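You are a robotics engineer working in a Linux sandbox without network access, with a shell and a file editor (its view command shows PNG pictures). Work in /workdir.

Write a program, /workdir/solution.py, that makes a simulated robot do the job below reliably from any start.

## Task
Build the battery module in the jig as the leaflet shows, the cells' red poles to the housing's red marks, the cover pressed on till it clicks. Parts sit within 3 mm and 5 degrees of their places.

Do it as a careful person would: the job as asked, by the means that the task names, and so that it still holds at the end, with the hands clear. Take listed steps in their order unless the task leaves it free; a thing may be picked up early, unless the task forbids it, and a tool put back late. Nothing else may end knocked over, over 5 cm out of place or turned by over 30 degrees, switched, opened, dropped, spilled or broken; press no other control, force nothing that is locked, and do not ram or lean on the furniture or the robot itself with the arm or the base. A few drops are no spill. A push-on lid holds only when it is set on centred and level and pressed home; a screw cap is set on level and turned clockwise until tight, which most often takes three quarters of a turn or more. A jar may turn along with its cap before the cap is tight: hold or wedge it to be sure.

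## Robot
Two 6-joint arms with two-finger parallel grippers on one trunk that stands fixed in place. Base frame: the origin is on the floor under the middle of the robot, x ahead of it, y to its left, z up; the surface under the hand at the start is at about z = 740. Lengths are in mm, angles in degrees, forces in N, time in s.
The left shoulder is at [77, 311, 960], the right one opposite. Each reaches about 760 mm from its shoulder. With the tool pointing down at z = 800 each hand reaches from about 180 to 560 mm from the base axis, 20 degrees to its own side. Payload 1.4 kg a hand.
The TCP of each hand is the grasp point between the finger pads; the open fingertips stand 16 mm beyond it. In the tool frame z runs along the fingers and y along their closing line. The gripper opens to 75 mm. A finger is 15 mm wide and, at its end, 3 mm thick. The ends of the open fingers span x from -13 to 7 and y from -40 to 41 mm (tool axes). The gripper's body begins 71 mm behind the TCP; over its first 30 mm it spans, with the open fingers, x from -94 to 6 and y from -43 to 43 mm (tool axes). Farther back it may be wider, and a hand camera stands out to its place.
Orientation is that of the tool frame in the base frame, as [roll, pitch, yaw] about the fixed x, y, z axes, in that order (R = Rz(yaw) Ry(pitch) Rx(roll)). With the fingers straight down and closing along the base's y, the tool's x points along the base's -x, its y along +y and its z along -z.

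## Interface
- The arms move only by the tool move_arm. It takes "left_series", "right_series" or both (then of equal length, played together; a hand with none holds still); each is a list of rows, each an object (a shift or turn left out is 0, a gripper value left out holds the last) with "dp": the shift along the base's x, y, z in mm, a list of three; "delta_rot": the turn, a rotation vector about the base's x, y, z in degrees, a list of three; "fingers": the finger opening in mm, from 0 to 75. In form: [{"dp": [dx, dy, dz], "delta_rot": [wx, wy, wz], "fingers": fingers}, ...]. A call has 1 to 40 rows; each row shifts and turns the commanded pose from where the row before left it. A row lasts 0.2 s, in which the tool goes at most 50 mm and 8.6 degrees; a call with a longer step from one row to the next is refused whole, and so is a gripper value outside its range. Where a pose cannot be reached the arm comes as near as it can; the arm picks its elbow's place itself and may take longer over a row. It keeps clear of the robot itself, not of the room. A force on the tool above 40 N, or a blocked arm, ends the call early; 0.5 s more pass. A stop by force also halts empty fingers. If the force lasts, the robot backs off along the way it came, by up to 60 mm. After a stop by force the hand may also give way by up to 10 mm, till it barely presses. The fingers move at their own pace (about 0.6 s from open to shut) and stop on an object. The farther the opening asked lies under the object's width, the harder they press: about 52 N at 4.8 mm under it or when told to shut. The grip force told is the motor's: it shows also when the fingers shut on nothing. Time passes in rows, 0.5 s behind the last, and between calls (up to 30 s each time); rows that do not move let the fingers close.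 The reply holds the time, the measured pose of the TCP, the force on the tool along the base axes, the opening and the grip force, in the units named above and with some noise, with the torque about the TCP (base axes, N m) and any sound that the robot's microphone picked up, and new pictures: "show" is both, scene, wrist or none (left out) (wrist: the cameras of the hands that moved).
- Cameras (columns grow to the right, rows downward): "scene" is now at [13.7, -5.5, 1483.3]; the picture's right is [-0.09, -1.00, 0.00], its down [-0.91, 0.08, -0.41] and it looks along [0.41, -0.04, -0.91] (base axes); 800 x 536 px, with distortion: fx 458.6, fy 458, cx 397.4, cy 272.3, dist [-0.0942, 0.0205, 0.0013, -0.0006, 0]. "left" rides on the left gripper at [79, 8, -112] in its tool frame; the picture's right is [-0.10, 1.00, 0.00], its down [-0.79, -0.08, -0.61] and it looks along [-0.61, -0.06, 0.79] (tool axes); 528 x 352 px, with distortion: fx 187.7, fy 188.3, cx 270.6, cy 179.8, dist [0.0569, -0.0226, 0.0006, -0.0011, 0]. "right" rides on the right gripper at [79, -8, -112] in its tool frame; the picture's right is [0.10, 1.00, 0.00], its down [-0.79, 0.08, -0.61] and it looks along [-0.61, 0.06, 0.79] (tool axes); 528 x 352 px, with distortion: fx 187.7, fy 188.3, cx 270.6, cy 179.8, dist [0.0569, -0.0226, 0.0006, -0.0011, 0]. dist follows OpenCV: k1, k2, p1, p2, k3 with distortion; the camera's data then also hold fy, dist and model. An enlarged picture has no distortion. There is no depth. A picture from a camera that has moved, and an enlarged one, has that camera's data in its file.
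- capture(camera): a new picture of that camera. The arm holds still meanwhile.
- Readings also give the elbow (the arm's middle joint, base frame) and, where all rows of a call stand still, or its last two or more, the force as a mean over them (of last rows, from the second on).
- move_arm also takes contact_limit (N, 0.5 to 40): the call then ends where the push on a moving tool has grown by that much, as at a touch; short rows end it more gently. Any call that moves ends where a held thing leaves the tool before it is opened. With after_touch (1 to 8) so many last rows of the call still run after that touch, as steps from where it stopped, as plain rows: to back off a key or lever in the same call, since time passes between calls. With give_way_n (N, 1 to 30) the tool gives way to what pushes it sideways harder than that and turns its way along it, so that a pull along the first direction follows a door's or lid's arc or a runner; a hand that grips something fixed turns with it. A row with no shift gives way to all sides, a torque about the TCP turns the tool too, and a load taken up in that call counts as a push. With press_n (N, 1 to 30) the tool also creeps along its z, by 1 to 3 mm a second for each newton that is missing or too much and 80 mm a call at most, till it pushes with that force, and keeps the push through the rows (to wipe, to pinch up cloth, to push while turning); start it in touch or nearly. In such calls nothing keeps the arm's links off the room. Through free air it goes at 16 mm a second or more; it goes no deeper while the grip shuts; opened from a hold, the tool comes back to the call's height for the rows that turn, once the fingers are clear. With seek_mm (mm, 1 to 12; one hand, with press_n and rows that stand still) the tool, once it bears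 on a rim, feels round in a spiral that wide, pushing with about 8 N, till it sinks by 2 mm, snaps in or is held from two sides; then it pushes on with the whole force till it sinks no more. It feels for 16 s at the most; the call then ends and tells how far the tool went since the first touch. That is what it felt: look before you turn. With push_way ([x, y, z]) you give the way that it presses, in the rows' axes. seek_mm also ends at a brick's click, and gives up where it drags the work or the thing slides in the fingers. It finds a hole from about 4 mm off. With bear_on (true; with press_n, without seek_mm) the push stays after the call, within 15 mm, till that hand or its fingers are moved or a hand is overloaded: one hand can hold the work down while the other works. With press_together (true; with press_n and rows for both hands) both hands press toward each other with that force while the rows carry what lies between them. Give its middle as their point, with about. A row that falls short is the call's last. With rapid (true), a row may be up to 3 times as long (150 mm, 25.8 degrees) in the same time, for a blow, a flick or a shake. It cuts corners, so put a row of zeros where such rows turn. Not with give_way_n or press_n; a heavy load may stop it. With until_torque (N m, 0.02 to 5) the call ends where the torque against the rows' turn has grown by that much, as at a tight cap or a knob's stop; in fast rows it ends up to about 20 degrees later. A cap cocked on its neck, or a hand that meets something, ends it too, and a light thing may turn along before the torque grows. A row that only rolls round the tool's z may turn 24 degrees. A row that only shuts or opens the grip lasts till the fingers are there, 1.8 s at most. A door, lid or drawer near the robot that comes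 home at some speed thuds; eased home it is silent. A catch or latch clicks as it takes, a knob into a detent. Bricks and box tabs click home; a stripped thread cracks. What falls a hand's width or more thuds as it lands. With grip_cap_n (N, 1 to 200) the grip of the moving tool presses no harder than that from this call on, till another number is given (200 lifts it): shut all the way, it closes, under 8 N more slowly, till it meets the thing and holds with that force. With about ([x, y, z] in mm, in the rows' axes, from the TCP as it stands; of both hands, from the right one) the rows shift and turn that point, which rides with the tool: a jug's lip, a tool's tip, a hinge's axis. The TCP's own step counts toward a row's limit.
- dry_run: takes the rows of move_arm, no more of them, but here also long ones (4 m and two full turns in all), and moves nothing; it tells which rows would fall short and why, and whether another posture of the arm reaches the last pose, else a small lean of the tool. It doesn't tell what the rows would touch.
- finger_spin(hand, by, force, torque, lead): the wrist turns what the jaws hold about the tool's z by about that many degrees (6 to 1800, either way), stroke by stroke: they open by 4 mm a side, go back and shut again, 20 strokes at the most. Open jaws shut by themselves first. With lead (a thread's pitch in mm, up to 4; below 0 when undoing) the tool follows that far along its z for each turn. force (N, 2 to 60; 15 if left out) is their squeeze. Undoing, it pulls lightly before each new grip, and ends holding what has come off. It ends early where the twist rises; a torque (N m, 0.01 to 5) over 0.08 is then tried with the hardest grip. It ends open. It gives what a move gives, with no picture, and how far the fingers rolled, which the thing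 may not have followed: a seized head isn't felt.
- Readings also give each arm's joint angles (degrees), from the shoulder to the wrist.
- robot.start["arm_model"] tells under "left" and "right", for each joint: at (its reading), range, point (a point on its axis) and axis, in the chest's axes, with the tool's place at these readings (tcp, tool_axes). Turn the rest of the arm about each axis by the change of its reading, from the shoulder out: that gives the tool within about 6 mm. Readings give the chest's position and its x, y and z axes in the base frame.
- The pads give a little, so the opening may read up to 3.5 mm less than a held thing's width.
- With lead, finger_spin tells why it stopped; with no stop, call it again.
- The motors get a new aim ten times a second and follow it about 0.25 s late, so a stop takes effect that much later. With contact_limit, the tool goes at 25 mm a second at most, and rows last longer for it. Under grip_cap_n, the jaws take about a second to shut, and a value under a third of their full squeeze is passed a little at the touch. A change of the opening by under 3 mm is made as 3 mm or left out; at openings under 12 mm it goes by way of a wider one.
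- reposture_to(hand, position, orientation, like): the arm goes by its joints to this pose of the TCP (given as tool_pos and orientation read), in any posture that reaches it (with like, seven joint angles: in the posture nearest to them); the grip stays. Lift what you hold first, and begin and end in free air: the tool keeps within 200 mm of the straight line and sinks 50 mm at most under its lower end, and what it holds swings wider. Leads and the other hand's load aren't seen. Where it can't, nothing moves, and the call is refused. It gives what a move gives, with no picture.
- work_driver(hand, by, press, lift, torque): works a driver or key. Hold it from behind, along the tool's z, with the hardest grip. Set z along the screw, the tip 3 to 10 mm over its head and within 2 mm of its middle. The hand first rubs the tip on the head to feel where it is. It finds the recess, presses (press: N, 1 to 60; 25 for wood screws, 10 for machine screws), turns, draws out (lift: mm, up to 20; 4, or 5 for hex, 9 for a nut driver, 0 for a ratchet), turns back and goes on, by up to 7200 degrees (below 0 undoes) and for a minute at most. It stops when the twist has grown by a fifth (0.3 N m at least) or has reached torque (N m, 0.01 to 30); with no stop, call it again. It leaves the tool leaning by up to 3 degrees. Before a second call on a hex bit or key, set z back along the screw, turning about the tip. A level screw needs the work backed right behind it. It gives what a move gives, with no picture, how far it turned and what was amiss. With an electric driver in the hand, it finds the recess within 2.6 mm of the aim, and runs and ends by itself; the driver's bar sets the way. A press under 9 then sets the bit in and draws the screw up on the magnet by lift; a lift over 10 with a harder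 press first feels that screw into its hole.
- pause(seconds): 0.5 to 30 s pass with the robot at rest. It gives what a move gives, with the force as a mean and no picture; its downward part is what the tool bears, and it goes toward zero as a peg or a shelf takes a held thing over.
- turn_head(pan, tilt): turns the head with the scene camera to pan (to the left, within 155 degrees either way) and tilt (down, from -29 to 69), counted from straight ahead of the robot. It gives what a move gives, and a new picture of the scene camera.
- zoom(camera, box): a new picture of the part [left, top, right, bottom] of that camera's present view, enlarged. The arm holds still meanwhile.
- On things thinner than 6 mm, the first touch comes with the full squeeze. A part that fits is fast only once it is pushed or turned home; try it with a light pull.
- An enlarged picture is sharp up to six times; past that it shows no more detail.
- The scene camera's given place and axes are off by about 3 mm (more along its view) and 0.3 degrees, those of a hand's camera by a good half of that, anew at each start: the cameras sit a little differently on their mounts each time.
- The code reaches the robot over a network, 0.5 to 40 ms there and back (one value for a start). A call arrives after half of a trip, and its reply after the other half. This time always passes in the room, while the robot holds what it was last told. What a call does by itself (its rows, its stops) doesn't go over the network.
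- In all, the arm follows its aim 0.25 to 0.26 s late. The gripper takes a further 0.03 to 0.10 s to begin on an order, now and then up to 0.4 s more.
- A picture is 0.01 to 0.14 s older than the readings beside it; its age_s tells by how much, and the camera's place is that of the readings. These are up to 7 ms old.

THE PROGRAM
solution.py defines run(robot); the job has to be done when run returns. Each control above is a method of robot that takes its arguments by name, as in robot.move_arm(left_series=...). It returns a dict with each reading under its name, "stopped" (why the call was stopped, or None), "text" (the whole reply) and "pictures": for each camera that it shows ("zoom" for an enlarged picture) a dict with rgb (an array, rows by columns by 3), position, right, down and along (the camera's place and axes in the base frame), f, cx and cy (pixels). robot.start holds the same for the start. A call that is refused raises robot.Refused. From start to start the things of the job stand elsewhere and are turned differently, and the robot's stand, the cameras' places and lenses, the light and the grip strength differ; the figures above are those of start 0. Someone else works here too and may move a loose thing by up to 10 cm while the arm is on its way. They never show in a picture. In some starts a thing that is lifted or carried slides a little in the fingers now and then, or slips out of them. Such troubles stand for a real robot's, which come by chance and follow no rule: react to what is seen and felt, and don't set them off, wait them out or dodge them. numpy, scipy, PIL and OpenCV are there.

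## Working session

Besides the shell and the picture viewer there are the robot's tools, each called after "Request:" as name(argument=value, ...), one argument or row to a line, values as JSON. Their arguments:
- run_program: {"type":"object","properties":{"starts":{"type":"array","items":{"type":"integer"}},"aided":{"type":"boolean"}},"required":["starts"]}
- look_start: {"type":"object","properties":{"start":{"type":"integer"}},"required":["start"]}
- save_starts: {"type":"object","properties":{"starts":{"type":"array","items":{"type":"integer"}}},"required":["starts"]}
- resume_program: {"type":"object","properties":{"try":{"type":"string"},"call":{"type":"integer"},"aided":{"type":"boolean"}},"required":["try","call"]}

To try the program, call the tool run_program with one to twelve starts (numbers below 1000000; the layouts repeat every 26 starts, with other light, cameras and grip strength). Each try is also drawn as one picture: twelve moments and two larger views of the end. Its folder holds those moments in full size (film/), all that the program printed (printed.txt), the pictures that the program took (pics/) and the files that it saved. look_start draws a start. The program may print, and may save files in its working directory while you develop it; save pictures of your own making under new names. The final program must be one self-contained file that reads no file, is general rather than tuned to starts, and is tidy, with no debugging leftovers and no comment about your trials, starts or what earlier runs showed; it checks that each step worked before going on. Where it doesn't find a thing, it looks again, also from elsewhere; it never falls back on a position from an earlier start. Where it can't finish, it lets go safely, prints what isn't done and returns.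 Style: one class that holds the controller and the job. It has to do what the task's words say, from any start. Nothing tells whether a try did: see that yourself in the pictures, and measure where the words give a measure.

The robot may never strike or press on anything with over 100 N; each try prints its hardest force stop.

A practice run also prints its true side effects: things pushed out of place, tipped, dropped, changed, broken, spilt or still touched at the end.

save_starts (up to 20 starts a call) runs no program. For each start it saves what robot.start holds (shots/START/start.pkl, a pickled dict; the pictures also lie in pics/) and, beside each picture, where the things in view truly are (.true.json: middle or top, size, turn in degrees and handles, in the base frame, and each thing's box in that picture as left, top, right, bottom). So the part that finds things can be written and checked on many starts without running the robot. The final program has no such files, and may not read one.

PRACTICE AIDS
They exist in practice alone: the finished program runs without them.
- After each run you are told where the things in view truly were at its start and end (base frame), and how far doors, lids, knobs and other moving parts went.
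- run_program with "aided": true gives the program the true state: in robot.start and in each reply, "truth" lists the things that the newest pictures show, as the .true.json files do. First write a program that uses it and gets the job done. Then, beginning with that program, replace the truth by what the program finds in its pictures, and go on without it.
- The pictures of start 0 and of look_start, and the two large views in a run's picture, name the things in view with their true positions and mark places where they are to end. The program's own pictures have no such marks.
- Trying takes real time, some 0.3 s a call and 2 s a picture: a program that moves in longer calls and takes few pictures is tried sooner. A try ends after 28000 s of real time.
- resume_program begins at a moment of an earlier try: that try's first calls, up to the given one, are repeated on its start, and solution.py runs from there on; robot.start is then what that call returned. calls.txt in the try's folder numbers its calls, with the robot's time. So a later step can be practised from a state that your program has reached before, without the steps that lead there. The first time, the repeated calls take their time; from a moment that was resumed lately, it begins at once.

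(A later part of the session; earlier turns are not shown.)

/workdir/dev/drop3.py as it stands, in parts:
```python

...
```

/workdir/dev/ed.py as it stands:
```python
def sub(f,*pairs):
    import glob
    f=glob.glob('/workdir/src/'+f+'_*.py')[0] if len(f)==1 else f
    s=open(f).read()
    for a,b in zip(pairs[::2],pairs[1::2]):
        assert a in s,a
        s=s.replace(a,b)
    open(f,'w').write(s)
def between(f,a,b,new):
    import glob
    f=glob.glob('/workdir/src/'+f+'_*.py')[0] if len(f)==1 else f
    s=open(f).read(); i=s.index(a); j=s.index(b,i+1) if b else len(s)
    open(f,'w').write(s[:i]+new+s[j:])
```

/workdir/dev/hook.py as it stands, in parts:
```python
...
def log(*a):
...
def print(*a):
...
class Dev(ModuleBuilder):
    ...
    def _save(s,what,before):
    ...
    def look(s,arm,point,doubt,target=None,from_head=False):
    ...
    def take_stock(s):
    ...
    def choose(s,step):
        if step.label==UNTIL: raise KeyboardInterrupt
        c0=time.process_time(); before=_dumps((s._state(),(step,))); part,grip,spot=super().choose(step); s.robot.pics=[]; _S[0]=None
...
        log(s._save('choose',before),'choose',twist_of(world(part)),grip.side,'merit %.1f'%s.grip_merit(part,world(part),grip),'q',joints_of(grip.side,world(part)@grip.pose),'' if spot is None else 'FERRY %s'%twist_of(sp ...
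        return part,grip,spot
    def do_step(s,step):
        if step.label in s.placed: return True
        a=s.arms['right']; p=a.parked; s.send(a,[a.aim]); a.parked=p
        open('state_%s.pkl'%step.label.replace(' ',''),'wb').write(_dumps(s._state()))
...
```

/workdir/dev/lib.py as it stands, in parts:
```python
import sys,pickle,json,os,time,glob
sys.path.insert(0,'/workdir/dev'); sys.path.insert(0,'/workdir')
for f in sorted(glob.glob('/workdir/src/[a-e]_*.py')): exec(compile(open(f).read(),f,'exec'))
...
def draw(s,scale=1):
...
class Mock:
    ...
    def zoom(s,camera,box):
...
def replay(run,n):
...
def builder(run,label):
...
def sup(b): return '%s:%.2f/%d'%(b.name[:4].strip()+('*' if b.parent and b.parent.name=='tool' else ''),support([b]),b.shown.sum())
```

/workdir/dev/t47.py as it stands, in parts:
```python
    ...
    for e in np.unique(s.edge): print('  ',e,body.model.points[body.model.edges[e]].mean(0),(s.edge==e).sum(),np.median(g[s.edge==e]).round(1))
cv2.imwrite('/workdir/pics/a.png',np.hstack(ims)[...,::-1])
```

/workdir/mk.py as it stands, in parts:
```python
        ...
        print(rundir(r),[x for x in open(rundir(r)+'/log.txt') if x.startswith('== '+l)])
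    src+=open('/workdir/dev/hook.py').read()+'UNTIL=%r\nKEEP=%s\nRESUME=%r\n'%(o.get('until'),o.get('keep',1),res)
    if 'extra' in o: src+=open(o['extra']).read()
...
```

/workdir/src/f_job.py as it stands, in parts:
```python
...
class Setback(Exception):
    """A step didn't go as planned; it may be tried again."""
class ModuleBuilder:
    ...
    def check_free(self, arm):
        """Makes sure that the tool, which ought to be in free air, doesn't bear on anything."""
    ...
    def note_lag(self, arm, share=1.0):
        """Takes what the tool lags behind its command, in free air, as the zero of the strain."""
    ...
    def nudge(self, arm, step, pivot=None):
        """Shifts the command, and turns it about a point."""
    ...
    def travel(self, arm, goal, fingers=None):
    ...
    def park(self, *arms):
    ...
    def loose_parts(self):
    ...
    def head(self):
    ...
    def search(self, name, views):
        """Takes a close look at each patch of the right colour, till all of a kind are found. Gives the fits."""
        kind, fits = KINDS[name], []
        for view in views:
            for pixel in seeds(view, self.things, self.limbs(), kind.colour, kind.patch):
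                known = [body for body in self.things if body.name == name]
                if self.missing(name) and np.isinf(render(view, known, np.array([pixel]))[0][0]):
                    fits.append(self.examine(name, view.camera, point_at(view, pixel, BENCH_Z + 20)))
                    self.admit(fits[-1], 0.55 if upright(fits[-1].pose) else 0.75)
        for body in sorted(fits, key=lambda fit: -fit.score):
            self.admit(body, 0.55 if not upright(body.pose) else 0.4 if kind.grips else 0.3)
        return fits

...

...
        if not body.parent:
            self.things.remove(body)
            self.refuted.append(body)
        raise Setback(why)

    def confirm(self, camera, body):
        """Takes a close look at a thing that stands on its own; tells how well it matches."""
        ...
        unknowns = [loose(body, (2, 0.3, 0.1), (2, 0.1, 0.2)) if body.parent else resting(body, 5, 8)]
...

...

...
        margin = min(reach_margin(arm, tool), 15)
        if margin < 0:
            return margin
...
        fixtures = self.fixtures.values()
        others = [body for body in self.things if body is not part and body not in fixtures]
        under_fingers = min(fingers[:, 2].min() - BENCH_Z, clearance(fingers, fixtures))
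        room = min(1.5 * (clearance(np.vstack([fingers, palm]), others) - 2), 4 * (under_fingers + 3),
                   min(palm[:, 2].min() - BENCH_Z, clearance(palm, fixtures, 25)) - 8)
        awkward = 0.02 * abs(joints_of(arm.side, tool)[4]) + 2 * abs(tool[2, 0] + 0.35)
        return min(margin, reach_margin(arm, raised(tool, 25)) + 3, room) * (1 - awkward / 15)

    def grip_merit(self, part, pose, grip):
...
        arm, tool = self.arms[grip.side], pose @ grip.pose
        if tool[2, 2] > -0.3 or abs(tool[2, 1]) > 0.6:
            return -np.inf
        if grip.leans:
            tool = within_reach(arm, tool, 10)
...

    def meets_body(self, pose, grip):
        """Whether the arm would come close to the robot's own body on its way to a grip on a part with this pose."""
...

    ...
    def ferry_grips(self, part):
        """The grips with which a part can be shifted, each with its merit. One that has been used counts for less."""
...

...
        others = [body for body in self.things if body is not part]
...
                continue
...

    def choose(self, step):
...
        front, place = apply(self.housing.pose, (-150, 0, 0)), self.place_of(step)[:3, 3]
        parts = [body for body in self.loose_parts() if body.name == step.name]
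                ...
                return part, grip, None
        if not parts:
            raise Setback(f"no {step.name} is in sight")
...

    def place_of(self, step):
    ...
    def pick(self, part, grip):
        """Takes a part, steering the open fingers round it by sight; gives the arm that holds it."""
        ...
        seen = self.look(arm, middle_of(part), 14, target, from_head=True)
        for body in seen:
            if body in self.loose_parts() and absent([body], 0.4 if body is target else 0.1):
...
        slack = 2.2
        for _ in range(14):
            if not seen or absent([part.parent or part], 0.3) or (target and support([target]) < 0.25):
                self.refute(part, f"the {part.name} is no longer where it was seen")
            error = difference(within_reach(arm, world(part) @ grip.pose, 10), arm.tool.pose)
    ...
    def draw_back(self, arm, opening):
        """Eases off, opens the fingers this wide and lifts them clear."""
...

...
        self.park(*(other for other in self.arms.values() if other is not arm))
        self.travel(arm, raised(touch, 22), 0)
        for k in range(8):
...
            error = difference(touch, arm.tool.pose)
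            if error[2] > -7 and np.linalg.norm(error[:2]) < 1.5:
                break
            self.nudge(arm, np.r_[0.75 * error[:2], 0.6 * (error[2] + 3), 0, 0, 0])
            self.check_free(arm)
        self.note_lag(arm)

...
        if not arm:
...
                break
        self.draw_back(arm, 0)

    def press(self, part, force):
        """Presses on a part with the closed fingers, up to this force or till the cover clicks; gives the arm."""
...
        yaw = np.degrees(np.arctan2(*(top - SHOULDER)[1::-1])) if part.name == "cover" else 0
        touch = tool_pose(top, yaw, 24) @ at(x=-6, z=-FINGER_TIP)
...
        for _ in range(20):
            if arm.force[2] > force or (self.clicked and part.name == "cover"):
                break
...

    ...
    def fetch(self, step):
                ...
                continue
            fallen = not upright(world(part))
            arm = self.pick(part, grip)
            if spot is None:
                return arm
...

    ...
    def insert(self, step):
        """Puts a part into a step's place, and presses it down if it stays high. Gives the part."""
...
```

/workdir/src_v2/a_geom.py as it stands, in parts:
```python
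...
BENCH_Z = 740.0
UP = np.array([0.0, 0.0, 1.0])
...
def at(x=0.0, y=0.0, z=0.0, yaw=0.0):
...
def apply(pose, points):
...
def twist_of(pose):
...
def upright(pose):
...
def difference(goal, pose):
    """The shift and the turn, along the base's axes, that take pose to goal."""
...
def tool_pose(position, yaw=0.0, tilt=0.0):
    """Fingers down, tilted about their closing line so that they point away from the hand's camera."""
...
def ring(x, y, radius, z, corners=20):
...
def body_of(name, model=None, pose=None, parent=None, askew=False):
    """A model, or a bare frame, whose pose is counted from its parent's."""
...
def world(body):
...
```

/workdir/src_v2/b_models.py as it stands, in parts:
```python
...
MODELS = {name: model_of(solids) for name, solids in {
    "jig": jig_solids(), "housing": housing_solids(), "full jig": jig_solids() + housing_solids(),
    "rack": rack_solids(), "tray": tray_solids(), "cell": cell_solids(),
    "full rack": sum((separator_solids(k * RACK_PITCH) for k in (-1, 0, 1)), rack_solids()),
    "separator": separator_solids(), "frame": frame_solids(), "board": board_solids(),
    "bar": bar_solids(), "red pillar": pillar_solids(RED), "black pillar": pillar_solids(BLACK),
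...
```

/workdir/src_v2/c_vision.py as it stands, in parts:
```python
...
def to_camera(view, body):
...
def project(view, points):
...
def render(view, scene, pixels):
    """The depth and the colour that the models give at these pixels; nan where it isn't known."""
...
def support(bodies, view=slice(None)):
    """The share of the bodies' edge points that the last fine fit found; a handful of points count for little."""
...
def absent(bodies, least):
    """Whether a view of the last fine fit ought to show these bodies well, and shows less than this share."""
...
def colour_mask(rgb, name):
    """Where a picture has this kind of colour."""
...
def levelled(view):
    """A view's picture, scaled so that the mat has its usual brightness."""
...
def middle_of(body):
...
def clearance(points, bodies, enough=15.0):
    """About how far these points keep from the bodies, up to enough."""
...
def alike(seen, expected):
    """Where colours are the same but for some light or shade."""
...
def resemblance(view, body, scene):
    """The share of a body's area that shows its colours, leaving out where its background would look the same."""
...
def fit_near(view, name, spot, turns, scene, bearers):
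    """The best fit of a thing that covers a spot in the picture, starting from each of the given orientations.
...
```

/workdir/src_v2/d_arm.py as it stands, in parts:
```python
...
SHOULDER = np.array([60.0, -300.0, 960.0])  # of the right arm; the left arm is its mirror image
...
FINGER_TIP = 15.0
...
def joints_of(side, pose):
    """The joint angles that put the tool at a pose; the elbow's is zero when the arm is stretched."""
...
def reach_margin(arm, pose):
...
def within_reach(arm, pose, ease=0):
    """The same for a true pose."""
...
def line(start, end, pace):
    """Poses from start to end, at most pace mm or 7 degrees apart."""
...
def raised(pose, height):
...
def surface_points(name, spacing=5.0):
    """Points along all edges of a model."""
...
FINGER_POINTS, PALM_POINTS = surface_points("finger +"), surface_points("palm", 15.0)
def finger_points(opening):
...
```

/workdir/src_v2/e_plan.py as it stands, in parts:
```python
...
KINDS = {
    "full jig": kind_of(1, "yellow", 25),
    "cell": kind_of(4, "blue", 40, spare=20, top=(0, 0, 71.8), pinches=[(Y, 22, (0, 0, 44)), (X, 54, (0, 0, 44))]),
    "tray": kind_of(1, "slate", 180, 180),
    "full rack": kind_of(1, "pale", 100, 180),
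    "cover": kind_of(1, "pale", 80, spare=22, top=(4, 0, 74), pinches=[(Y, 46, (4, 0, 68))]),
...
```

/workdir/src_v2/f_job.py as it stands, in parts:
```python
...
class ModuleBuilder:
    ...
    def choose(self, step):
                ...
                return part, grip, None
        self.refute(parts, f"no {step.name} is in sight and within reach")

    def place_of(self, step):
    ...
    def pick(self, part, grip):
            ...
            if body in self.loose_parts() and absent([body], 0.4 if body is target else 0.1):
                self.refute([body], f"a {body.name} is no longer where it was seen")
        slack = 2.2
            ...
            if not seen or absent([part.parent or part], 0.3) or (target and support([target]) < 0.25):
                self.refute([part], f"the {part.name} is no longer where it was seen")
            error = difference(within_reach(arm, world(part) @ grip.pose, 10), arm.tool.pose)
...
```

```bash
cd /workdir; rm -rf src_v2; cp -r src src_v2; cat > /tmp/e.py <<'EOF'
import sys; sys.path.insert(0,'/workdir/dev')
from ed import *
between('f','    def grip_merit(','    def meets_body(','''    def room_for(self, arm, tool, opening, part):
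        """How much room, in the joints and round the hand, a tool pose at a part leaves; below 0, none."""
        margin = min(reach_margin(arm, tool), 15)
        if margin < 0:
            return margin
        fingers, palm = apply(tool, finger_points(opening)), apply(tool, PALM_POINTS)
        fixtures = self.fixtures.values()
        others = [body for body in self.things if body is not part and body not in fixtures]
        under_fingers = min(fingers[:, 2].min() - BENCH_Z, clearance(fingers, fixtures))
        room = min(1.5 * (clearance(np.vstack([fingers, palm]), others) - 2), 4 * (under_fingers + 3),
                   min(palm[:, 2].min() - BENCH_Z, clearance(palm, fixtures, 25)) - 8)
        awkward = 0.02 * abs(joints_of(arm.side, tool)[4]) + 2 * abs(tool[2, 0] + 0.35)
        return min(margin, reach_margin(arm, raised(tool, 25)) + 3, room) * (1 - awkward / 15)

    def grip_merit(self, part, pose, grip):
        """The room that a grip on a part with this pose leaves."""
        arm, tool = self.arms[grip.side], pose @ grip.pose
        if tool[2, 2] > -0.3 or abs(tool[2, 1]) > 0.6:
            return -np.inf
        if grip.leans:
            tool = within_reach(arm, tool, 10)
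        return self.room_for(arm, tool, grip.width + KINDS[part.name].spare, part)

''')
sub('f','''    def choose(self, step):
        """A part for a step, a grip on it and, if it has to be shifted or stood up first, the spot for that."""
''','''    def plan_stroke(self, part):
        """The arm and the tool's poses with which the closed fingers push a part to where it can be gripped."""
        pose, middle = world(part), middle_of(part)
        outline = apply(pose, surface_points(part.name))
        others = [body for body in self.things if body is not part]
        middle[2] = np.clip(outline[:, 2].max() - 10, BENCH_Z + 2, outline[:, 2].min() + 20)
        plans = [(0, None, None)]
        for way, far in product(ring(0, 0, 1, 0, 24), (45, 80, 125, 180)):
            if clearance(np.vstack([outline + 4 * UP + way * gone for gone in range(15, far, 15)]), others) < 0:
                continue
            onward = max(self.grip_merit(part, at(*way * far) @ pose, grip) for grip in KINDS[part.name].grips)
            start = middle + way * (((outline - middle) @ way).min() - 16)
            for arm, yaw in product(self.arms.values(), range(-120, 121, 30) if onward > 0 else ()):
                tools = [within_reach(arm, tool_pose(start + way * gone, yaw, 15) @ at(z=-FINGER_TIP), 10)
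                         for gone in np.linspace(0, far + 10, 5)]
                room = min(self.room_for(arm, tool, 0, part if k else None) for k, tool in enumerate(tools))
                plans.append((min(room, onward) * (1 - far / 400), arm, tools))
        return max(plans, key=lambda plan: plan[0])[1:]

    def choose(self, step):
        """A part for a step, a grip on it if there is one and, if it has to be shifted or stood up first, the spot."""
''','''        self.refute(parts, f"no {step.name} is in sight and within reach")
''','''        if not parts:
            raise Setback(f"no {step.name} is in sight")
        return parts[0], None, None
''','''            fallen = not upright(world(part))
            arm = self.pick(part, grip)
''','''            if not grip:
                self.push_free(part)
                self.take_stock()
                continue
            fallen = not upright(world(part))
            arm = self.pick(part, grip)
''')
between('f','    def press(self','''        for _ in range(20):
            if arm.force[2] > force''','''    def poise(self, arm, touch):
        """Steers the closed fingers by sight to just above a pose."""
        self.park(*(other for other in self.arms.values() if other is not arm))
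        self.travel(arm, raised(touch, 22), 0)
        for k in range(8):
            if not self.look(arm, apply(touch, FINGER_TIP * UP), 5 if k else 12, from_head=True):
                raise Setback(f"the {arm.side} hand's camera shows nothing to go by")
            error = difference(touch, arm.tool.pose)
            if error[2] > -7 and np.linalg.norm(error[:2]) < 1.5:
                break
            self.nudge(arm, np.r_[0.75 * error[:2], 0.6 * (error[2] + 3), 0, 0, 0])
            self.check_free(arm)
        self.note_lag(arm)

    def push_free(self, part):
        """Pushes a part out of a corner, or into reach. For a thin part the fingertips slide lightly on the bench."""
        arm, stroke = self.plan_stroke(part)
        if not arm:
            self.refute(part, f"the {part.name} is out of reach")
        self.poise(arm, stroke[0])
        for goal in stroke[:1] * 4 + [pose for ends in zip(stroke, stroke[1:]) for pose in line(*ends, 6)]:
            step = 0.8 * difference(goal, arm.tool.pose)
            step[2] = np.clip(max(step[2], (arm.force[2] - 6) / 3), -3, 3)
            self.nudge(arm, step)
            if np.linalg.norm(arm.force) > 20:
                break
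        self.draw_back(arm, 0)

    def press(self, part, force):
        """Presses on a part with the closed fingers, up to this force or till the cover clicks; gives the arm."""
        arm, top = self.arms["right"], apply(world(part), KINDS[part.name].top)
        yaw = np.degrees(np.arctan2(*(top - SHOULDER)[1::-1])) if part.name == "cover" else 0
        touch = tool_pose(top, yaw, 24) @ at(x=-6, z=-FINGER_TIP)
        self.poise(arm, touch)
''')
between('f','    def refute(','    def confirm(','''    def refute(self, body, why):
        """Forgets a thing, so that it is searched for afresh, and breaks the step off."""
        if not body.parent:
            self.things.remove(body)
            self.refuted.append(body)
        raise Setback(why)

''')
sub('f','self.refute([body], ','self.refute(body, ','self.refute([part], ','self.refute(part, ')
sub('/workdir/dev/hook.py','''        log(s._save('choose',before),'choose',twist_of(world(part)),grip.side''','''        if not grip:
            log(s._save('choose',before),'choose',twist_of(world(part)),'NO GRIP'); return part,grip,spot
        log(s._save('choose',before),'choose',twist_of(world(part)),grip.side''')
EOF
python /tmp/e.py; python mk.py dev; cat > dev/t48.py <<'EOF'
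from lib import *
def stock(run,n):
    b,what,args=replay(run,int(n)); b.park=lambda *a:None; b.refuted=[]
    def outl(b=b):
        for x in (520,280): yield [b.zoom(b.head(), (x, y, BENCH_Z), 360) for y in (230, -230)]
    b.outlooks=outl; b.take_stock(); return b
for a in sys.argv[1:]:
    run,n=a.split(':'); b=stock(run,n) if n.isdigit() else builder(run,n)
    for t in b.things:
        if not upright(world(t)):
            t0=time.time(); arm,tools=b.plan_stroke(t); print(a,t.name,middle_of(t).round(),len(b.ferry_grips(t)),'%.0fs'%(time.time()-t0),arm and (arm.side,[(apply(x,15*UP).round(),x[:3,2].round(2),round(b.room_for(arm,x,0,t),1)) for x in tools[::4]]))
EOF
cd dev; python t48.py 41_79:133 41_81:167 41_86:separator1 34_56:separator3
```

```text
41_79:133 cell [557. 167. 759.] 0 49s ('left', [(array([587., 115., 760.]), array([ 0.27, -0.15, -0.95]), np.float64(9.7)), (array([560., 163., 760.]), array([ 0.22, -0.13, -0.97]), np.float64(14.7))])
41_81:167 cell [487.  40. 756.] 0 34s ('right', [(array([424.,  23., 759.]), array([-0.13,  0.22, -0.97]), np.float64(10.6)), (array([477.,  38., 759.]), array([-0.05,  0.28, -0.96]), np.float64(3.6))])
41_86:separator1 separator [738. 169. 742.] 0 34s None
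34_56:separator3 separator [782. 170. 743.] 0 40s None
```

```bash
cd /workdir/dev; cat > t49.py <<'EOF'
from lib import *
for run,l in (('41_86','separator1'),('34_56','separator3')):
    b=builder(run,l); part=[t for t in b.things if not upright(world(t))][0]
    pose, middle = world(part), middle_of(part); outline = apply(pose, surface_points(part.name)); others=[t for t in b.things if t is not part]; middle[2]=742
    arm=b.arms['left']
    for k,way in enumerate(ring(0,0,1,0,24)):
        if not 5<=k<=17: continue
        start = middle + way * (((outline - middle) @ way).min() - 16)
        r=[]
        for yaw in range(-120,121,30):
            t=within_reach(arm, tool_pose(start, yaw, 15) @ at(z=-FINGER_TIP), 10); r.append((round(b.room_for(arm,t,0,None),1),yaw,round(reach_margin(arm,t)),round(np.degrees(np.arccos(-t[2,2])))))
        print(k*15,start.round(),*max(r),'|',*['%d/%.0f'%(clearance(np.vstack([outline + 4 * UP + way * g for g in range(15, far, 15)]), others),max(b.grip_merit(part, at(*way * far) @ pose, g) for g in KINDS[part.name].grips)) for far in (80,125,180,240)])
EOF
python t49.py
```

```text
75 [727. 127. 742.] 1.5 -90 12 47 | 15/-18 15/-18 15/-1 15/-18
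90 [738. 121. 742.] 5.8 -90 12 50 | 15/3 15/3 15/-3 15/-18
105 [752. 118. 742.] 5.5 -90 9 54 | 15/-4 15/3 15/3 15/3
120 [766. 121. 742.] -0.6 -90 9 60 | 11/3 -3/-5 -3/8 -3/8
135 [777. 131. 742.] -3.7 90 6 58 | -3/-5 -3/-0 -3/8 -3/14
150 [783. 144. 742.] -2.9 90 3 58 | -3/-5 -3/-3 -3/8 -3/14
165 [782. 158. 742.] -2.0 90 7 58 | -3/-5 -3/-2 -3/12 -3/14
180 [788. 169. 742.] -1.4 90 3 58 | -3/-5 -3/-3 -3/14 -3/14
195 [790. 183. 742.] -0.2 -120 0 54 | -3/1 -3/-4 -3/12 -3/14
210 [786. 197. 742.] -1.3 -120 -1 54 | -3/-5 -3/-1 -3/8 -3/7
225 [776. 208. 742.] 0.8 -90 11 56 | 2/-0 -3/3 -3/-0 -3/-3
240 [763. 213. 742.] 1.6 -90 10 50 | 15/3 11/3 11/-3 11/-8
255 [749. 212. 742.] -0.0 -90 12 47 | 15/-18 15/-18 15/-5 15/-18
75 [769. 120. 742.] 1.9 -90 11 58 | 15/-4 15/-14 15/-18 15/-18
90 [782. 125. 742.] -3.8 90 8 57 | 15/-14 15/-14 15/-14 15/-18
105 [794. 124. 742.] -0.2 30 0 71 | 15/-14 15/-0 15/3 15/3
120 [808. 124. 742.] -18.0 90 -18 15 | 15/3 15/3 15/8 15/9
135 [821. 131. 742.] -18.0 90 -18 15 | 15/3 9/4 -2/10 -2/15
150 [829. 142. 742.] -18.0 90 -18 15 | 15/3 -3/3 -3/-2 -3/15
165 [832. 156. 742.] -18.0 120 -18 13 | 15/3 -3/3 -3/-2 -3/15
180 [829. 170. 742.] -18.0 120 -18 13 | 15/3 -3/-2 -3/-2 -3/15
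195 [829. 183. 742.] -18.0 120 -18 13 | 15/3 -3/3 -3/-2 -3/15
210 [828. 197. 742.] -18.0 120 -18 14 | 15/3 -3/3 -3/-2 -3/9
225 [821. 209. 742.] -18.0 120 -18 14 | 15/-7 6/2 6/-4 6/-2
240 [809. 217. 742.] -0.2 -60 0 69 | 15/-14 15/-18 15/-3 15/-5
255 [795. 219. 742.] -0.8 90 12 59 | 15/-0 15/-14 15/-14 15/-18
```

```bash
cd /workdir; python mk.py dev "from=41_81:cell 3" "until=separator 1"
```

```text
/workdir/runs/041_start81 ['== cell 3 call 635 t 1592\n']
```

Request:
resume_program(
  try="041_start81",
  call=635,
  aided=true,
)

```text
start 81: the program ran to its end; ended at 1013 s after 375 calls; force stops 0; side effects: none; picture: runs/042_start81/film.png
truly, at the start (base frame, mm): prismatic cell middle [398.0, 251.0, 783.0], turned -103.0 degrees; prismatic cell middle [515.0, 261.0, 783.0], turned -90.0 degrees; prismatic cell middle [470.0, 163.0, 783.0], turned -91.0 degrees; prismatic cell middle [524.0, 98.0, 783.0], turned -112.0 degrees; cell separator middle [620.0, 231.0, 777.0], turned -90.0 degrees; cell separator middle [620.0, 184.0, 777.0], turned -90.0 degrees; cell separator middle [620.0, 139.0, 777.0], turned -90.0 degrees; pole frame middle [640.0, -271.0, 746.0], turned -74.0 degrees; sense board middle [529.0, -245.0, 762.0], turned -90.0 degrees; bus bar middle [485.0, -223.0, 757.0], turned -95.0 degrees; bus bar middle [491.0, -297.0, 757.0], turned -80.0 degrees; bus bar middle [490.0, -358.0, 757.0], turned -99.0 degrees; red terminal pillar middle [529.0, -330.0, 764.0], turned -90.0 degrees; black terminal pillar middle [529.0, -380.0, 764.0], turned -90.0 degrees; vented cover middle [655.0, -429.0, 777.0], turned -72.0 degrees
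truly, at the end (base frame, mm): prismatic cell middle [516.0, -36.0, 795.0], turned 89.0 degrees; prismatic cell middle [515.0, -90.0, 795.0], turned 90.0 degrees; prismatic cell middle [515.0, -64.0, 795.0], turned -90.0 degrees; prismatic cell middle [516.0, -10.0, 795.0], turned -90.0 degrees; cell separator middle [620.0, 231.0, 777.0], turned -90.0 degrees; cell separator middle [620.0, 184.0, 777.0], turned -90.0 degrees; cell separator middle [620.0, 139.0, 777.0], turned -90.0 degrees; pole frame middle [640.0, -271.0, 746.0], turned -74.0 degrees; sense board middle [529.0, -245.0, 762.0], turned -90.0 degrees; bus bar middle [485.0, -223.0, 757.0], turned -95.0 degrees; bus bar middle [491.0, -297.0, 757.0], turned -80.0 degrees; bus bar middle [490.0, -358.0, 757.0], turned -99.0 degrees; red terminal pillar middle [529.0, -330.0, 764.0], turned -90.0 degrees; black terminal pillar middle [529.0, -380.0, 764.0], turned -90.0 degrees; vented cover middle [655.0, -429.0, 777.0], turned -72.0 degrees
```

```bash
cd /workdir; grep -E "choose|has cell .[^5]|has cell .5[^1]|stock" runs/042_start81/log.txt | sed -E 's/ +/ /g' | cut -c1-170; sed -n '/NO GRIP/,/stock/p' runs/042_start81/log.txt | grep -E '^ +c[0-9]' | sed -E 's/ +/ /g; s/follow//; s/ w .*//' | awk 'NR%3==0' | head -14; python mk.py dev "from=41_79:cell 3" "until=frame"
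```

```text
 #1 choose [444.6 44.2 756.1 63.5 71.2 57.7] NO GRIP
 #5 stock 41 pictures
 has cell [467.6 60.5 753.5 -70.2 70.8 -68.6] cell:0.76/103 T[ -5. -9. 1. 175. 90.]
 #6 choose [467.6 60.5 753.5 -70.2 70.8 -68.6] NO GRIP
 #11 stock 41 pictures
 has cell [442.6 66.7 751. 71.9 65. 65. ] cell:0.73/107 T[-4. -9. -0. -2. 90.]
 #12 choose [442.6 66.7 751. 71.9 65. 65. ] right merit 7.2 q [ 48.4 57.4 63. 29.2 -35. 44.4] FERRY [344.2 -47.3 751. 29.6 110.4 110.4] 11.5s
 #32 stock 15 pictures
 has cell [346.9 -44. 750.9 29.7 110.3 110.3] cell:0.96/121 T[ -3. -7. -0. -26. 90.]
 #33 choose [346.9 -44. 750.9 29.7 110.3 110.3] left merit 12.1 q [ 31.9 48.3 78.6 51.4 45. -87.6] FERRY [362.2 -11.1 740. 0. 0. -30. ] 12.8s
 #52 stock 15 pictures
 has cell [361.7 -14. 740. -0. -0. -29.7] cell:0.96/103 T[-2. -7. -1. -1. 0.]
 #53 choose [361.7 -14. 740. -0. -0. -29.7] right merit 14.9 q [ 42.7 31.8 89.8 39.3 5.9 -16.6] 0.1s
 c643  nudge r 3 [429.7 21.4 781.1] F [2.1 2.2 0.3]
 c648  nudge r 1 [429.8 23. 778. ] F [-0.6 -1.3 1.4]
 c651  nudge r 2 [437.2 23.3 776.4] F [-9.1 -6.1 0.1]
 c654  nudge r 2 [450.3 28.2 777. ] F [-9.9 -6.2 1.4]
 c657  nudge r 3 [461.5 30.3 775.9] F [-7.7 -5.4 0.8]
 c660  nudge r 1 [477. 34.8 778.3] F [6.1 5.2 4.6]
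 c663 set_fingers draw_back r 2 [480.6 36.2 779. ] F [-1.9 -0.6 1.2]
 c666  travel r 40 [ 291. -379.2 909.4] F [ 4.5 -1.6 -0.1]
 c710  travel l 1 [567.7 42.9 802. ] F [-5.7 4. 1.5]
 c721  nudge l 4 [571.4 45.1 775.2] F [10.8 -6.2 -2.2]
 c724  nudge l 1 [575.7 43.3 779.6] F [ 4.7 -2.9 0.2]
 c727  nudge l 3 [559.8 47.8 775.3] F [ 3.7 -1.4 0.5]
 c730  nudge l 2 [548. 51. 776.1] F [ 5.3 -1.6 -1.6]
 c733  nudge l 3 [534.9 55.4 775.6] F [ 6.5 -3. -0.7]
/workdir/runs/041_start79 ['== cell 3 call 520 t 1307\n']
```

Request:
resume_program(
  try="041_start79",
  call=520,
  aided=true,
)

```text
start 79: the program ran to its end; ended at 1861 s after 1473 calls; force stops 0; side effects: none; picture: runs/043_start79/film.png
truly, at the start (base frame, mm): prismatic cell middle [392.0, 166.0, 783.0], turned -67.0 degrees; prismatic cell middle [470.0, 215.0, 783.0], turned -82.0 degrees; prismatic cell middle [501.0, 146.0, 783.0], turned -83.0 degrees; prismatic cell middle [390.0, 14.0, 783.0], turned -122.0 degrees; cell separator middle [620.0, 231.0, 777.0], turned -90.0 degrees; cell separator middle [620.0, 184.0, 777.0], turned -90.0 degrees; cell separator middle [620.0, 139.0, 777.0], turned -90.0 degrees; pole frame middle [625.0, -158.0, 746.0], turned -93.0 degrees; sense board middle [529.0, -245.0, 762.0], turned -90.0 degrees; bus bar middle [495.0, -229.0, 757.0], turned -98.0 degrees; bus bar middle [479.0, -295.0, 757.0], turned -90.0 degrees; bus bar middle [489.0, -361.0, 757.0], turned -109.0 degrees; red terminal pillar middle [529.0, -330.0, 764.0], turned -90.0 degrees; black terminal pillar middle [529.0, -380.0, 764.0], turned -90.0 degrees; vented cover middle [753.0, -309.0, 777.0], turned -65.0 degrees
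truly, at the end (base frame, mm): prismatic cell middle [515.0, -90.0, 795.0], turned 90.0 degrees; prismatic cell middle [515.0, -37.0, 795.0], turned 90.0 degrees; prismatic cell middle [515.0, -64.0, 795.0], turned -90.0 degrees; prismatic cell middle [515.0, -9.0, 795.0], turned -90.0 degrees; cell separator middle [514.0, -50.0, 793.0], turned -90.0 degrees; cell separator middle [516.0, -23.0, 793.0], turned -90.0 degrees; cell separator middle [335.0, 10.0, 742.0], turned -29.0 degrees; pole frame middle [625.0, -158.0, 746.0], turned -93.0 degrees; sense board middle [529.0, -245.0, 762.0], turned -90.0 degrees; bus bar middle [495.0, -229.0, 757.0], turned -98.0 degrees; bus bar middle [479.0, -295.0, 757.0], turned -90.0 degrees; bus bar middle [489.0, -361.0, 757.0], turned -109.0 degrees; red terminal pillar middle [529.0, -330.0, 764.0], turned -90.0 degrees; black terminal pillar middle [529.0, -380.0, 764.0], turned -90.0 degrees; vented cover middle [753.0, -309.0, 777.0], turned -65.0 degrees
separator 3: the separator is out of reach
separator 3: the separator is out of reach
separator 3: the right hand's camera shows nothing to go by
separator 3: the separator is out of reach
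separator 3: the separator is out of reach
separator 3: the separator is out of reach
Not done: separator 3, frame, board, bar 1, bar 3, bar 2, red pillar, black pillar, cover
```

```bash
cd /workdir; grep -E "choose|has (cell|sepa).* [0-9][0-9]\.\]$|stock|^[=a-z]" runs/043_start79/log.txt | sed -E 's/ +/ /g; s/ q \[[^]]*\]//' | cut -c1-150 | head -60
```

```text
== cell 3 call 521 t 455
 #1 choose [ 531.7 201.1 751.7 -29.9 96.5 -111.7] NO GRIP
 #6 stock 59 pictures
 has cell [ 517.8 230.1 754.8 -22.2 109.4 -106.3] cell:0.88/47 T[-3. 3. -0. -3. 90.]
 has separator [733.7 151.8 741.8 89.3 -13.1 -13.1] sepa:0.84/33 T[-3. 4. -0. 0. 90.]
 #7 choose [ 517.8 230.1 754.8 -22.2 109.4 -106.3] left merit 12.7 FERRY [ 360.9 -48.3 751. -0. -127.3 127.3] 11.7s
 #22 stock 74 pictures
 has cell [ 365.2 -50.8 750.9 -0.8 -126.9 126.9] cell:0.80/132 T[-3. 7. -0. 87. 90.]
 has separator [ 704.3 -45.8 740. -0. 0. -106.1] sepa:0.43/72 T[ -24. -166. 27. -0. 90.]
 #23 choose [ 365.2 -50.8 750.9 -0.8 -126.9 126.9] right merit 12.2 FERRY [ 360.9 -91. 740. -0. -0. -150. ] 13.5s
 #43 stock 50 pictures
 has separator [702.3 -51.2 740. -0. -0. 66.6] sepa:0.44/71 T[ -26. -171. 27. -7. 90.]
 #44 choose [ 364.2 -92.3 740. -0. 0. -149.8] right merit 14.6 0.1s
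== separator 1 call 937 t 1240
 #76 choose [617. 186.9 747.8 -3.6 0.1 0.1] left merit 14.3 0.1s
== separator 2 call 1022 t 1381
 #104 choose [615.8 232.2 747.7 -1.8 -0. 0. ] left merit 14.3 0.1s
== separator 3 call 1108 t 1547
 #133 choose [702.3 -51.2 740. -0. -0. 66.6] NO GRIP
 #140 stock 11 pictures
 has separator [714.4 -54.7 740.1 0. 0. 71.8] sepa:0.53/71 T[ -14. -175. 27. -2. 90.]
 #141 choose [714.4 -54.7 740.1 0. 0. 71.8] NO GRIP
 #147 stock 11 pictures
 has separator [725.6 -56.7 740.1 0. 0.1 73.8] sepa:0.51/71 T[ -2. -177. 27. -0. 90.]
 #148 choose [725.6 -56.7 740.1 0. 0.1 73.8] NO GRIP
 #160 stock 47 pictures
 has separator [798.7 170.7 741.8 73.1 63. 63. ] sepa:0.75/16 T[99. 46. -0. 7. 90.]
 #161 choose [798.7 170.7 741.8 73.1 63. 63. ] NO GRIP
separator 3: the separator is out of reach
 #163 stock 41 pictures
 has separator [754.1 113.2 741.8 -76.5 -56.5 56.6] sepa:0.92/45 T[-2. 2. -0. 1. 90.]
 #164 choose [754.1 113.2 741.8 -76.5 -56.5 56.6] left merit 2.8 FERRY [360.9 1.1 740. 0. 0. 150. ] 22.3s
 #186 stock 48 pictures
 has separator [361.6 3.7 741.8 31.4 110.8 111.8] sepa:0.71/75 T[ -2. 5. -0. -90. 90.]
 #187 choose [361.6 3.7 741.8 31.4 110.8 111.8] left merit 2.7 FERRY [361.3 1.2 740. 0. 0. 60. ] 24.9s
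 #205 stock 72 pictures
 #206 choose [805.8 167.9 740. -0. 0. 81.6] NO GRIP
separator 3: the separator is out of reach
 #209 stock 79 pictures
 #210 choose [ 759.6 -136.4 740. 0. -0. 82.5] NO GRIP
separator 3: the right hand's camera shows nothing to go by
 #225 stock 79 pictures
 #226 choose [ 781. -142.4 740. -0. -0. -93.9] NO GRIP
separator 3: the separator is out of reach
 #229 stock 78 pictures
 #230 choose [ 799.6 -172.4 741.8 -89.9 4.2 -4.2] NO GRIP
separator 3: the separator is out of reach
 #232 stock 73 pictures
 #233 choose [826.1 136.3 741.8 -89.9 4.1 -4.1] NO GRIP
separator 3: the separator is out of reach
real 3338.666413784027
```

```bash
cd /workdir; cat > /tmp/e.py <<'EOF'
import sys; sys.path.insert(0,'/workdir/dev')
from ed import *
between('c','def resemblance(','def fit_near(','''def resemblance(view, body, scene):
    """The share of a body's area that shows its colours, leaving out where its background would look the same.
    It counts for less amid an unknown pale area, such as the leaflet."""
    corners = project(view, apply(to_camera(view, body), body.model.points))
    low, high = corners.min(0) - 4 * view.scale, corners.max(0) + 4 * view.scale
    grid = np.stack(np.meshgrid(*np.linspace(low, high, 50).T), axis=2).astype(np.float32)
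    seen = cv2.remap(levelled(view), grid, None, cv2.INTER_NEAREST, borderValue=(np.nan,) * 3).reshape(-1, 3)
    (depth, colour), (far, behind) = (render(view, bodies, grid.reshape(-1, 2)) for bodies in ([body], scene))
    own, matches = (depth < far) & np.isfinite(colour[:, 0]), alike(seen, colour)
    hits = (own & matches & ~alike(seen, behind)).sum()
    paper = (colour_mask(seen, "pale") & np.isinf(far) & np.isinf(depth)).sum() / (1 + np.isinf(depth).sum())
    return hits / (hits + (own & ~matches).sum() + 20) * np.clip(1.3 - 1.5 * paper, 0, 1)


''')
EOF
python /tmp/e.py; rm -rf runs/04[23]_*/pics; cd dev; cat > t50.py <<'EOF'
from lib import *
for a in sys.argv[1:]:
    run,n=a.split(':'); b,what,args=replay(run,int(n)); b.park=lambda *a:None; b.refuted=[]
    def outl(b=b):
        for x in (520,280): yield [b.zoom(b.head(), (x, y, BENCH_Z), 360) for y in (230, -230)]
    b.outlooks=outl; ex=b.examine; F=[]
    def e(*a):
        F.append(ex(*a)); return F[-1]
    b.examine=e; b.take_stock(); F.sort(key=lambda f:-f.score); G=[]
    for f in F:
        if all(np.linalg.norm(middle_of(f)-middle_of(g))>10 for g in G): G.append(f)
    print(a,*['%s %s %.2f(%.2f)'%(g.name[:4],middle_of(g).round(),g.score,support([g])) for g in G[:4]],sep='; ')
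EOF
python t50.py 43_79:22 43_79:205 39_40:168 39_40:92
```

```text
43_79:22; cell [365. -93. 751.] 0.67(0.79); sepa [721. 123. 742.] 0.45(0.48); sepa [ 701. -124.  742.] 0.37(0.53); sepa [704. -46. 769.] 0.23(0.43)
43_79:205; sepa [333.  16. 742.] 0.46(0.49); bar [ 489. -221.  757.] 0.41(0.62); sepa [329.  30. 769.] 0.19(0.29); sepa [309.  27. 769.] 0.18(0.31)
39_40:168; sepa [350. -70. 742.] 0.44(0.46); sepa [ 728. -288.  742.] 0.27(0.42); sepa [ 737. -211.  742.] 0.24(0.48); sepa [334. -50. 769.] 0.20(0.30)
39_40:92; sepa [540. 343. 742.] 0.67(0.71); sepa [350. -71. 742.] 0.44(0.46); sepa [ 738. -205.  742.] 0.40(0.70); sepa [ 728. -288.  742.] 0.26(0.42)
```

```bash
cd /workdir; cat > /tmp/e.py <<'EOF'
import sys; sys.path.insert(0,'/workdir/dev')
from ed import *
sub('f','''        for body in seen:
            if body in self.loose_parts() and absent([body], 0.4 if body is target else 0.1):
                self.refute(body, f"a {body.name} is no longer where it was seen")
''','''        self.verify(seen, target)
''','''    def confirm(self, camera, body):''','''    def verify(self, seen, target):
        """Makes sure that a look has shown the things that it ought to show, and above all its target."""
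        for body in seen:
            if body in self.loose_parts() and absent([body], 0.4 if body is target else 0.1):
                self.refute(body, f"a {body.name} is no longer where it was seen")

    def confirm(self, camera, body):''',
'''    def poise(self, arm, touch):''','''    def poise(self, arm, touch, target=None):''',
'''            if not self.look(arm, apply(touch, FINGER_TIP * UP), 5 if k else 12, from_head=True):
                raise Setback(f"the {arm.side} hand's camera shows nothing to go by")
''','''            seen = self.look(arm, apply(touch, FINGER_TIP * UP), 5 if k else 12, from_head=True)
            if not seen:
                raise Setback(f"the {arm.side} hand's camera shows nothing to go by")
            self.verify(seen, None if k else target)
''','self.poise(arm, stroke[0])','self.poise(arm, stroke[0], part)')
EOF
python /tmp/e.py; cd dev; cat > t51.py <<'EOF'
from lib import *
for d in sorted(glob.glob('/workdir/runs/%s_start*'%sys.argv[1])):
    run='%d_%s'%(int(d[14:17]),d.split('start')[1]); b,what,args=replay(run,1); b.park=lambda *a:None
    def outl(b=b):
        for x in (520,): yield [b.zoom(b.head(), (x, y, BENCH_Z), 360) for y in (230, -230)]
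    b.outlooks=outl; b.take_stock(); old=builder(run,'cell4')
    far=max(min(np.linalg.norm(middle_of(t)-middle_of(o)) for o in old.things if o.name==t.name) for t in b.things if t.name!='cell')
    print(run,list(filter(b.missing,KINDS)),'%.0f'%far,*['%s %.2f'%(t.name,t.score) for t in sorted((t for t in b.things if hasattr(t,'score')),key=lambda t:t.score)[:3]],flush=True)
EOF
(timeout 560 python t51.py 040 > /tmp/a.txt &  timeout 560 python t51.py 034 > /tmp/b.txt; wait); cat /tmp/a.txt /tmp/b.txt
```

```text
40_57 [] 1 bar 0.43 red pillar 0.45 cell 0.56
40_58 [] 0 full rack 0.58 cell 0.68 bar 0.69
40_59 ['tray', 'bar'] 19 full rack 0.50 bar 0.56 full jig 0.58
40_60 [] 0 full rack 0.54 bar 0.56 red pillar 0.60
40_61 [] 1 full rack 0.60 tray 0.61 cell 0.64
40_62 [] 0 full rack 0.61 cell 0.68 cell 0.71
40_63 [] 2 bar 0.58 full rack 0.59 cell 0.60
40_64 [] 1 full rack 0.57 bar 0.59 cell 0.65
40_65 [] 0 bar 0.55 full rack 0.55 tray 0.57
40_66 [] 1 bar 0.57 bar 0.57 full rack 0.63
40_67 [] 1 full rack 0.59 bar 0.60 bar 0.67
40_68 [] 0 full rack 0.59 cell 0.67 bar 0.70
34_38 [] 2 tray 0.48 full rack 0.57 cell 0.67
34_40 [] 1 full rack 0.59 bar 0.64 bar 0.68
34_41 [] 1 bar 0.58 full rack 0.59 tray 0.62
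34_42 [] 0 full rack 0.60 cell 0.62 bar 0.64
34_43 [] 1 bar 0.53 full rack 0.62 bar 0.66
34_44 [] 1 full rack 0.61 tray 0.67 bar 0.68
34_45 [] 1 red pillar 0.52 bar 0.55 full rack 0.58
34_52 [] 0 tray 0.44 full rack 0.57 full jig 0.66
34_53 [] 2 tray 0.45 bar 0.49 full rack 0.57
34_54 [] 3 tray 0.40 full rack 0.47 bar 0.49
34_55 [] 2 bar 0.61 full rack 0.63 cell 0.68
34_56 [] 1 bar 0.53 bar 0.62 full rack 0.63
```

```bash
cd /workdir; for r in 040_start59 034_start54 034_start52 040_start57; do sed -n '1,/#1 stock/p' runs/$r/log.txt | grep -E "examine (tray|full rack)|stock" | sed -E 's/ +/ /g' | cut -c1-110 | head -9; done
```

```text
 examine tray scene [ 488. -294.] tray:0.60/160 0.48 [ 501.1 -292.4 748. -0. 0. -0.1] 0.4s
 examine full rack scene [610. 180.] full:0.58/411 0.50 [616.1 180. 747.8 -0. 0. -0.3] 0.7s
 examine full rack scene [ 646. -382.] full:0.12/271 0.06 [ 620.7 -335.5 748. -0. 0. 80.5] 0.4s
 examine full rack scene [ 618. -234.] full:0.10/417 0.03 [ 628.9 -234.9 748. 0. 0. -27.9] 0.5s
 examine full rack scene [612. 140.] full:0.57/414 0.50 [616.2 180.1 747.8 -0. 0. -0.2] 0.6s
 examine full rack scene [ 703. -314.] full:0.10/326 0.05 [ 700.6 -347.6 748. -0. 0. -78. ] 0.5s
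 examine full rack scene [ 644. -469.] full:0.13/283 0.06 [ 611. -402.7 748. 0. -0. 80.6] 0.4s
 #1 stock 43 pictures
 examine tray scene [ 492. -280.] tray:0.52/157 0.41 [ 505.6 -280.5 748. -0. 0. 0.1] 0.6s
 examine full rack scene [610. 197.] full:0.55/387 0.48 [616.9 190.4 747.9 0. 0. -0. ] 0.9s
 examine full rack scene [ 620. -140.] full:0.13/232 0.07 [ 646.1 -171.6 748. 0. 0. 80.9] 0.6s
 examine full rack scene [ 720. -343.] full:0.17/300 0.07 [ 684.4 -295.5 748. 0. -0. -85.1] 0.6s
 examine full rack scene [ 613. -164.] full:0.12/276 0.06 [ 649.2 -156.2 748. -0. -0. 78.7] 0.6s
 #1 stock 61 pictures
 examine tray scene [ 482. -296.] tray:0.59/160 0.48 [ 495.6 -294.7 748. -0. 0. -0. ] 0.6s
 examine full rack scene [603. 177.] full:0.63/416 0.57 [610.3 179.7 747.8 -0. 0. -0.2] 0.9s
 #1 stock 53 pictures
 examine tray scene [ 484. -295.] tray:0.73/158 0.59 [ 498.6 -291.1 748. 0. 0. -0.3] 0.5s
 examine full rack scene [611. 189.] full:0.64/406 0.56 [614.9 183.9 747.8 -0. 0. -0.3] 0.7s
 #1 stock 68 pictures
```

```bash
cd /workdir; cat > /tmp/e.py <<'EOF'
import sys; sys.path.insert(0,'/workdir/dev')
from ed import *
sub('c','''    It counts for less amid an unknown pale area, such as the leaflet."""''','''    A separator, which is plain, counts for less amid an unknown pale area such as the leaflet."""''',
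'''np.clip(1.3 - 1.5 * paper, 0, 1)''','''np.clip(1.2 - 2 * paper * (body.name == "separator"), 0, 1)''')
EOF
python /tmp/e.py; python mk.py final; awk 'length>120' solution.py; cd dev; (timeout 560 python t51.py 040 > /tmp/a.txt &  python t50.py 43_79:22 39_40:92 > /tmp/b.txt; wait); cat /tmp/a.txt /tmp/b.txt
```

```text
40_57 [] 1 bar 0.43 red pillar 0.45 cell 0.56
40_58 [] 0 full rack 0.61 cell 0.68 bar 0.69
40_59 ['tray', 'bar'] 19 full rack 0.50 bar 0.56 full jig 0.58
40_60 [] 0 full rack 0.54 bar 0.56 red pillar 0.60
40_61 [] 1 full rack 0.60 tray 0.61 cell 0.64
40_62 [] 0 full rack 0.61 cell 0.68 cell 0.71
40_63 [] 2 bar 0.58 full rack 0.59 cell 0.60
40_64 [] 1 full rack 0.57 bar 0.59 bar 0.66
40_65 [] 0 bar 0.55 full rack 0.55 tray 0.57
40_66 [] 1 bar 0.57 bar 0.57 full rack 0.63
40_67 [] 1 full rack 0.59 bar 0.60 bar 0.67
40_68 [] 0 full rack 0.59 cell 0.67 bar 0.70
43_79:22; cell [365. -93. 751.] 0.67(0.79); sepa [721. 123. 742.] 0.43(0.48); sepa [ 701. -124.  742.] 0.23(0.53); sepa [702. -51. 769.] 0.09(0.41)
39_40:92; sepa [540. 343. 742.] 0.67(0.71); sepa [350. -71. 742.] 0.44(0.46); sepa [356. -80. 742.] 0.15(0.20); sepa [ 725. -284.  742.] 0.15(0.40)
```

```bash
cd /workdir/dev; cat > t52.py <<'EOF'
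from lib import *
b,what,args=replay('40_59',1); b.park=lambda *a:None
views=[b.zoom(b.head(), (520, y, BENCH_Z), 360) for y in (230, -230)]
b.search('full jig',views)
for f in b.search('tray',views): print(twist_of(f.pose),sup(f),f.score)
f=body_of('tray',MODELS['tray'],at(501.1,-292.4,748,0)); b.confirm(b.head(),f); print(twist_of(f.pose),sup(f),f.score)
cv2.imwrite('/workdir/pics/a.png',draw(LAST[0][0],1)[...,::-1])
EOF
python t52.py
```

```text
[ 502.69 -292.57  748.      0.01    0.01   -0.95] tray:0.35/159 0.2735721791004304
[ 502.85 -292.66  748.01    0.01    0.01   -1.03] tray:0.33/159 0.2597433720420684
```

View /workdir/pics/a.png

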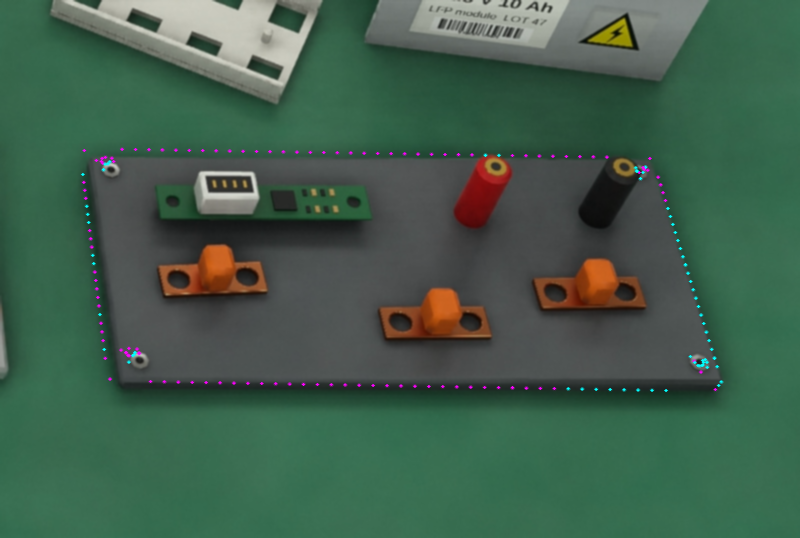

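```bash
cd /workdir; cat runs/0[34]*/log.txt | grep -E "examine (tray|full rack|full jig)" | sed -E 's/.*examine ([a-z ]+) (scene|left|right).*\/[0-9]+ ([0-9.]+) .*/\1 \3/' | awk '{s=$NF; $NF=""; b=int(s*10)/10; c[$0" "b]++} END{for(k in c) print k,c[k]}' | sort | tr '\n' ';'; sed -i 's/0.4 if kind.grips else 0.3)/0.4 if kind.grips else 0.2)/' src/f_job.py; python mk.py dev "until=separator 1" extra=dev/drop3.py
```

```text
full jig  0 1;full jig  0.5 13;full jig  0.6 9;full jig  0.7 33;full jig  0.8 22;full rack  0 18;full rack  0.1 2;full rack  0.4 3;full rack  0.5 44;full rack  0.6 30;tray  0.2 1;tray  0.3 1;tray  0.4 10;tray  0.5 14;tray  0.6 12;tray  0.7 35;
```

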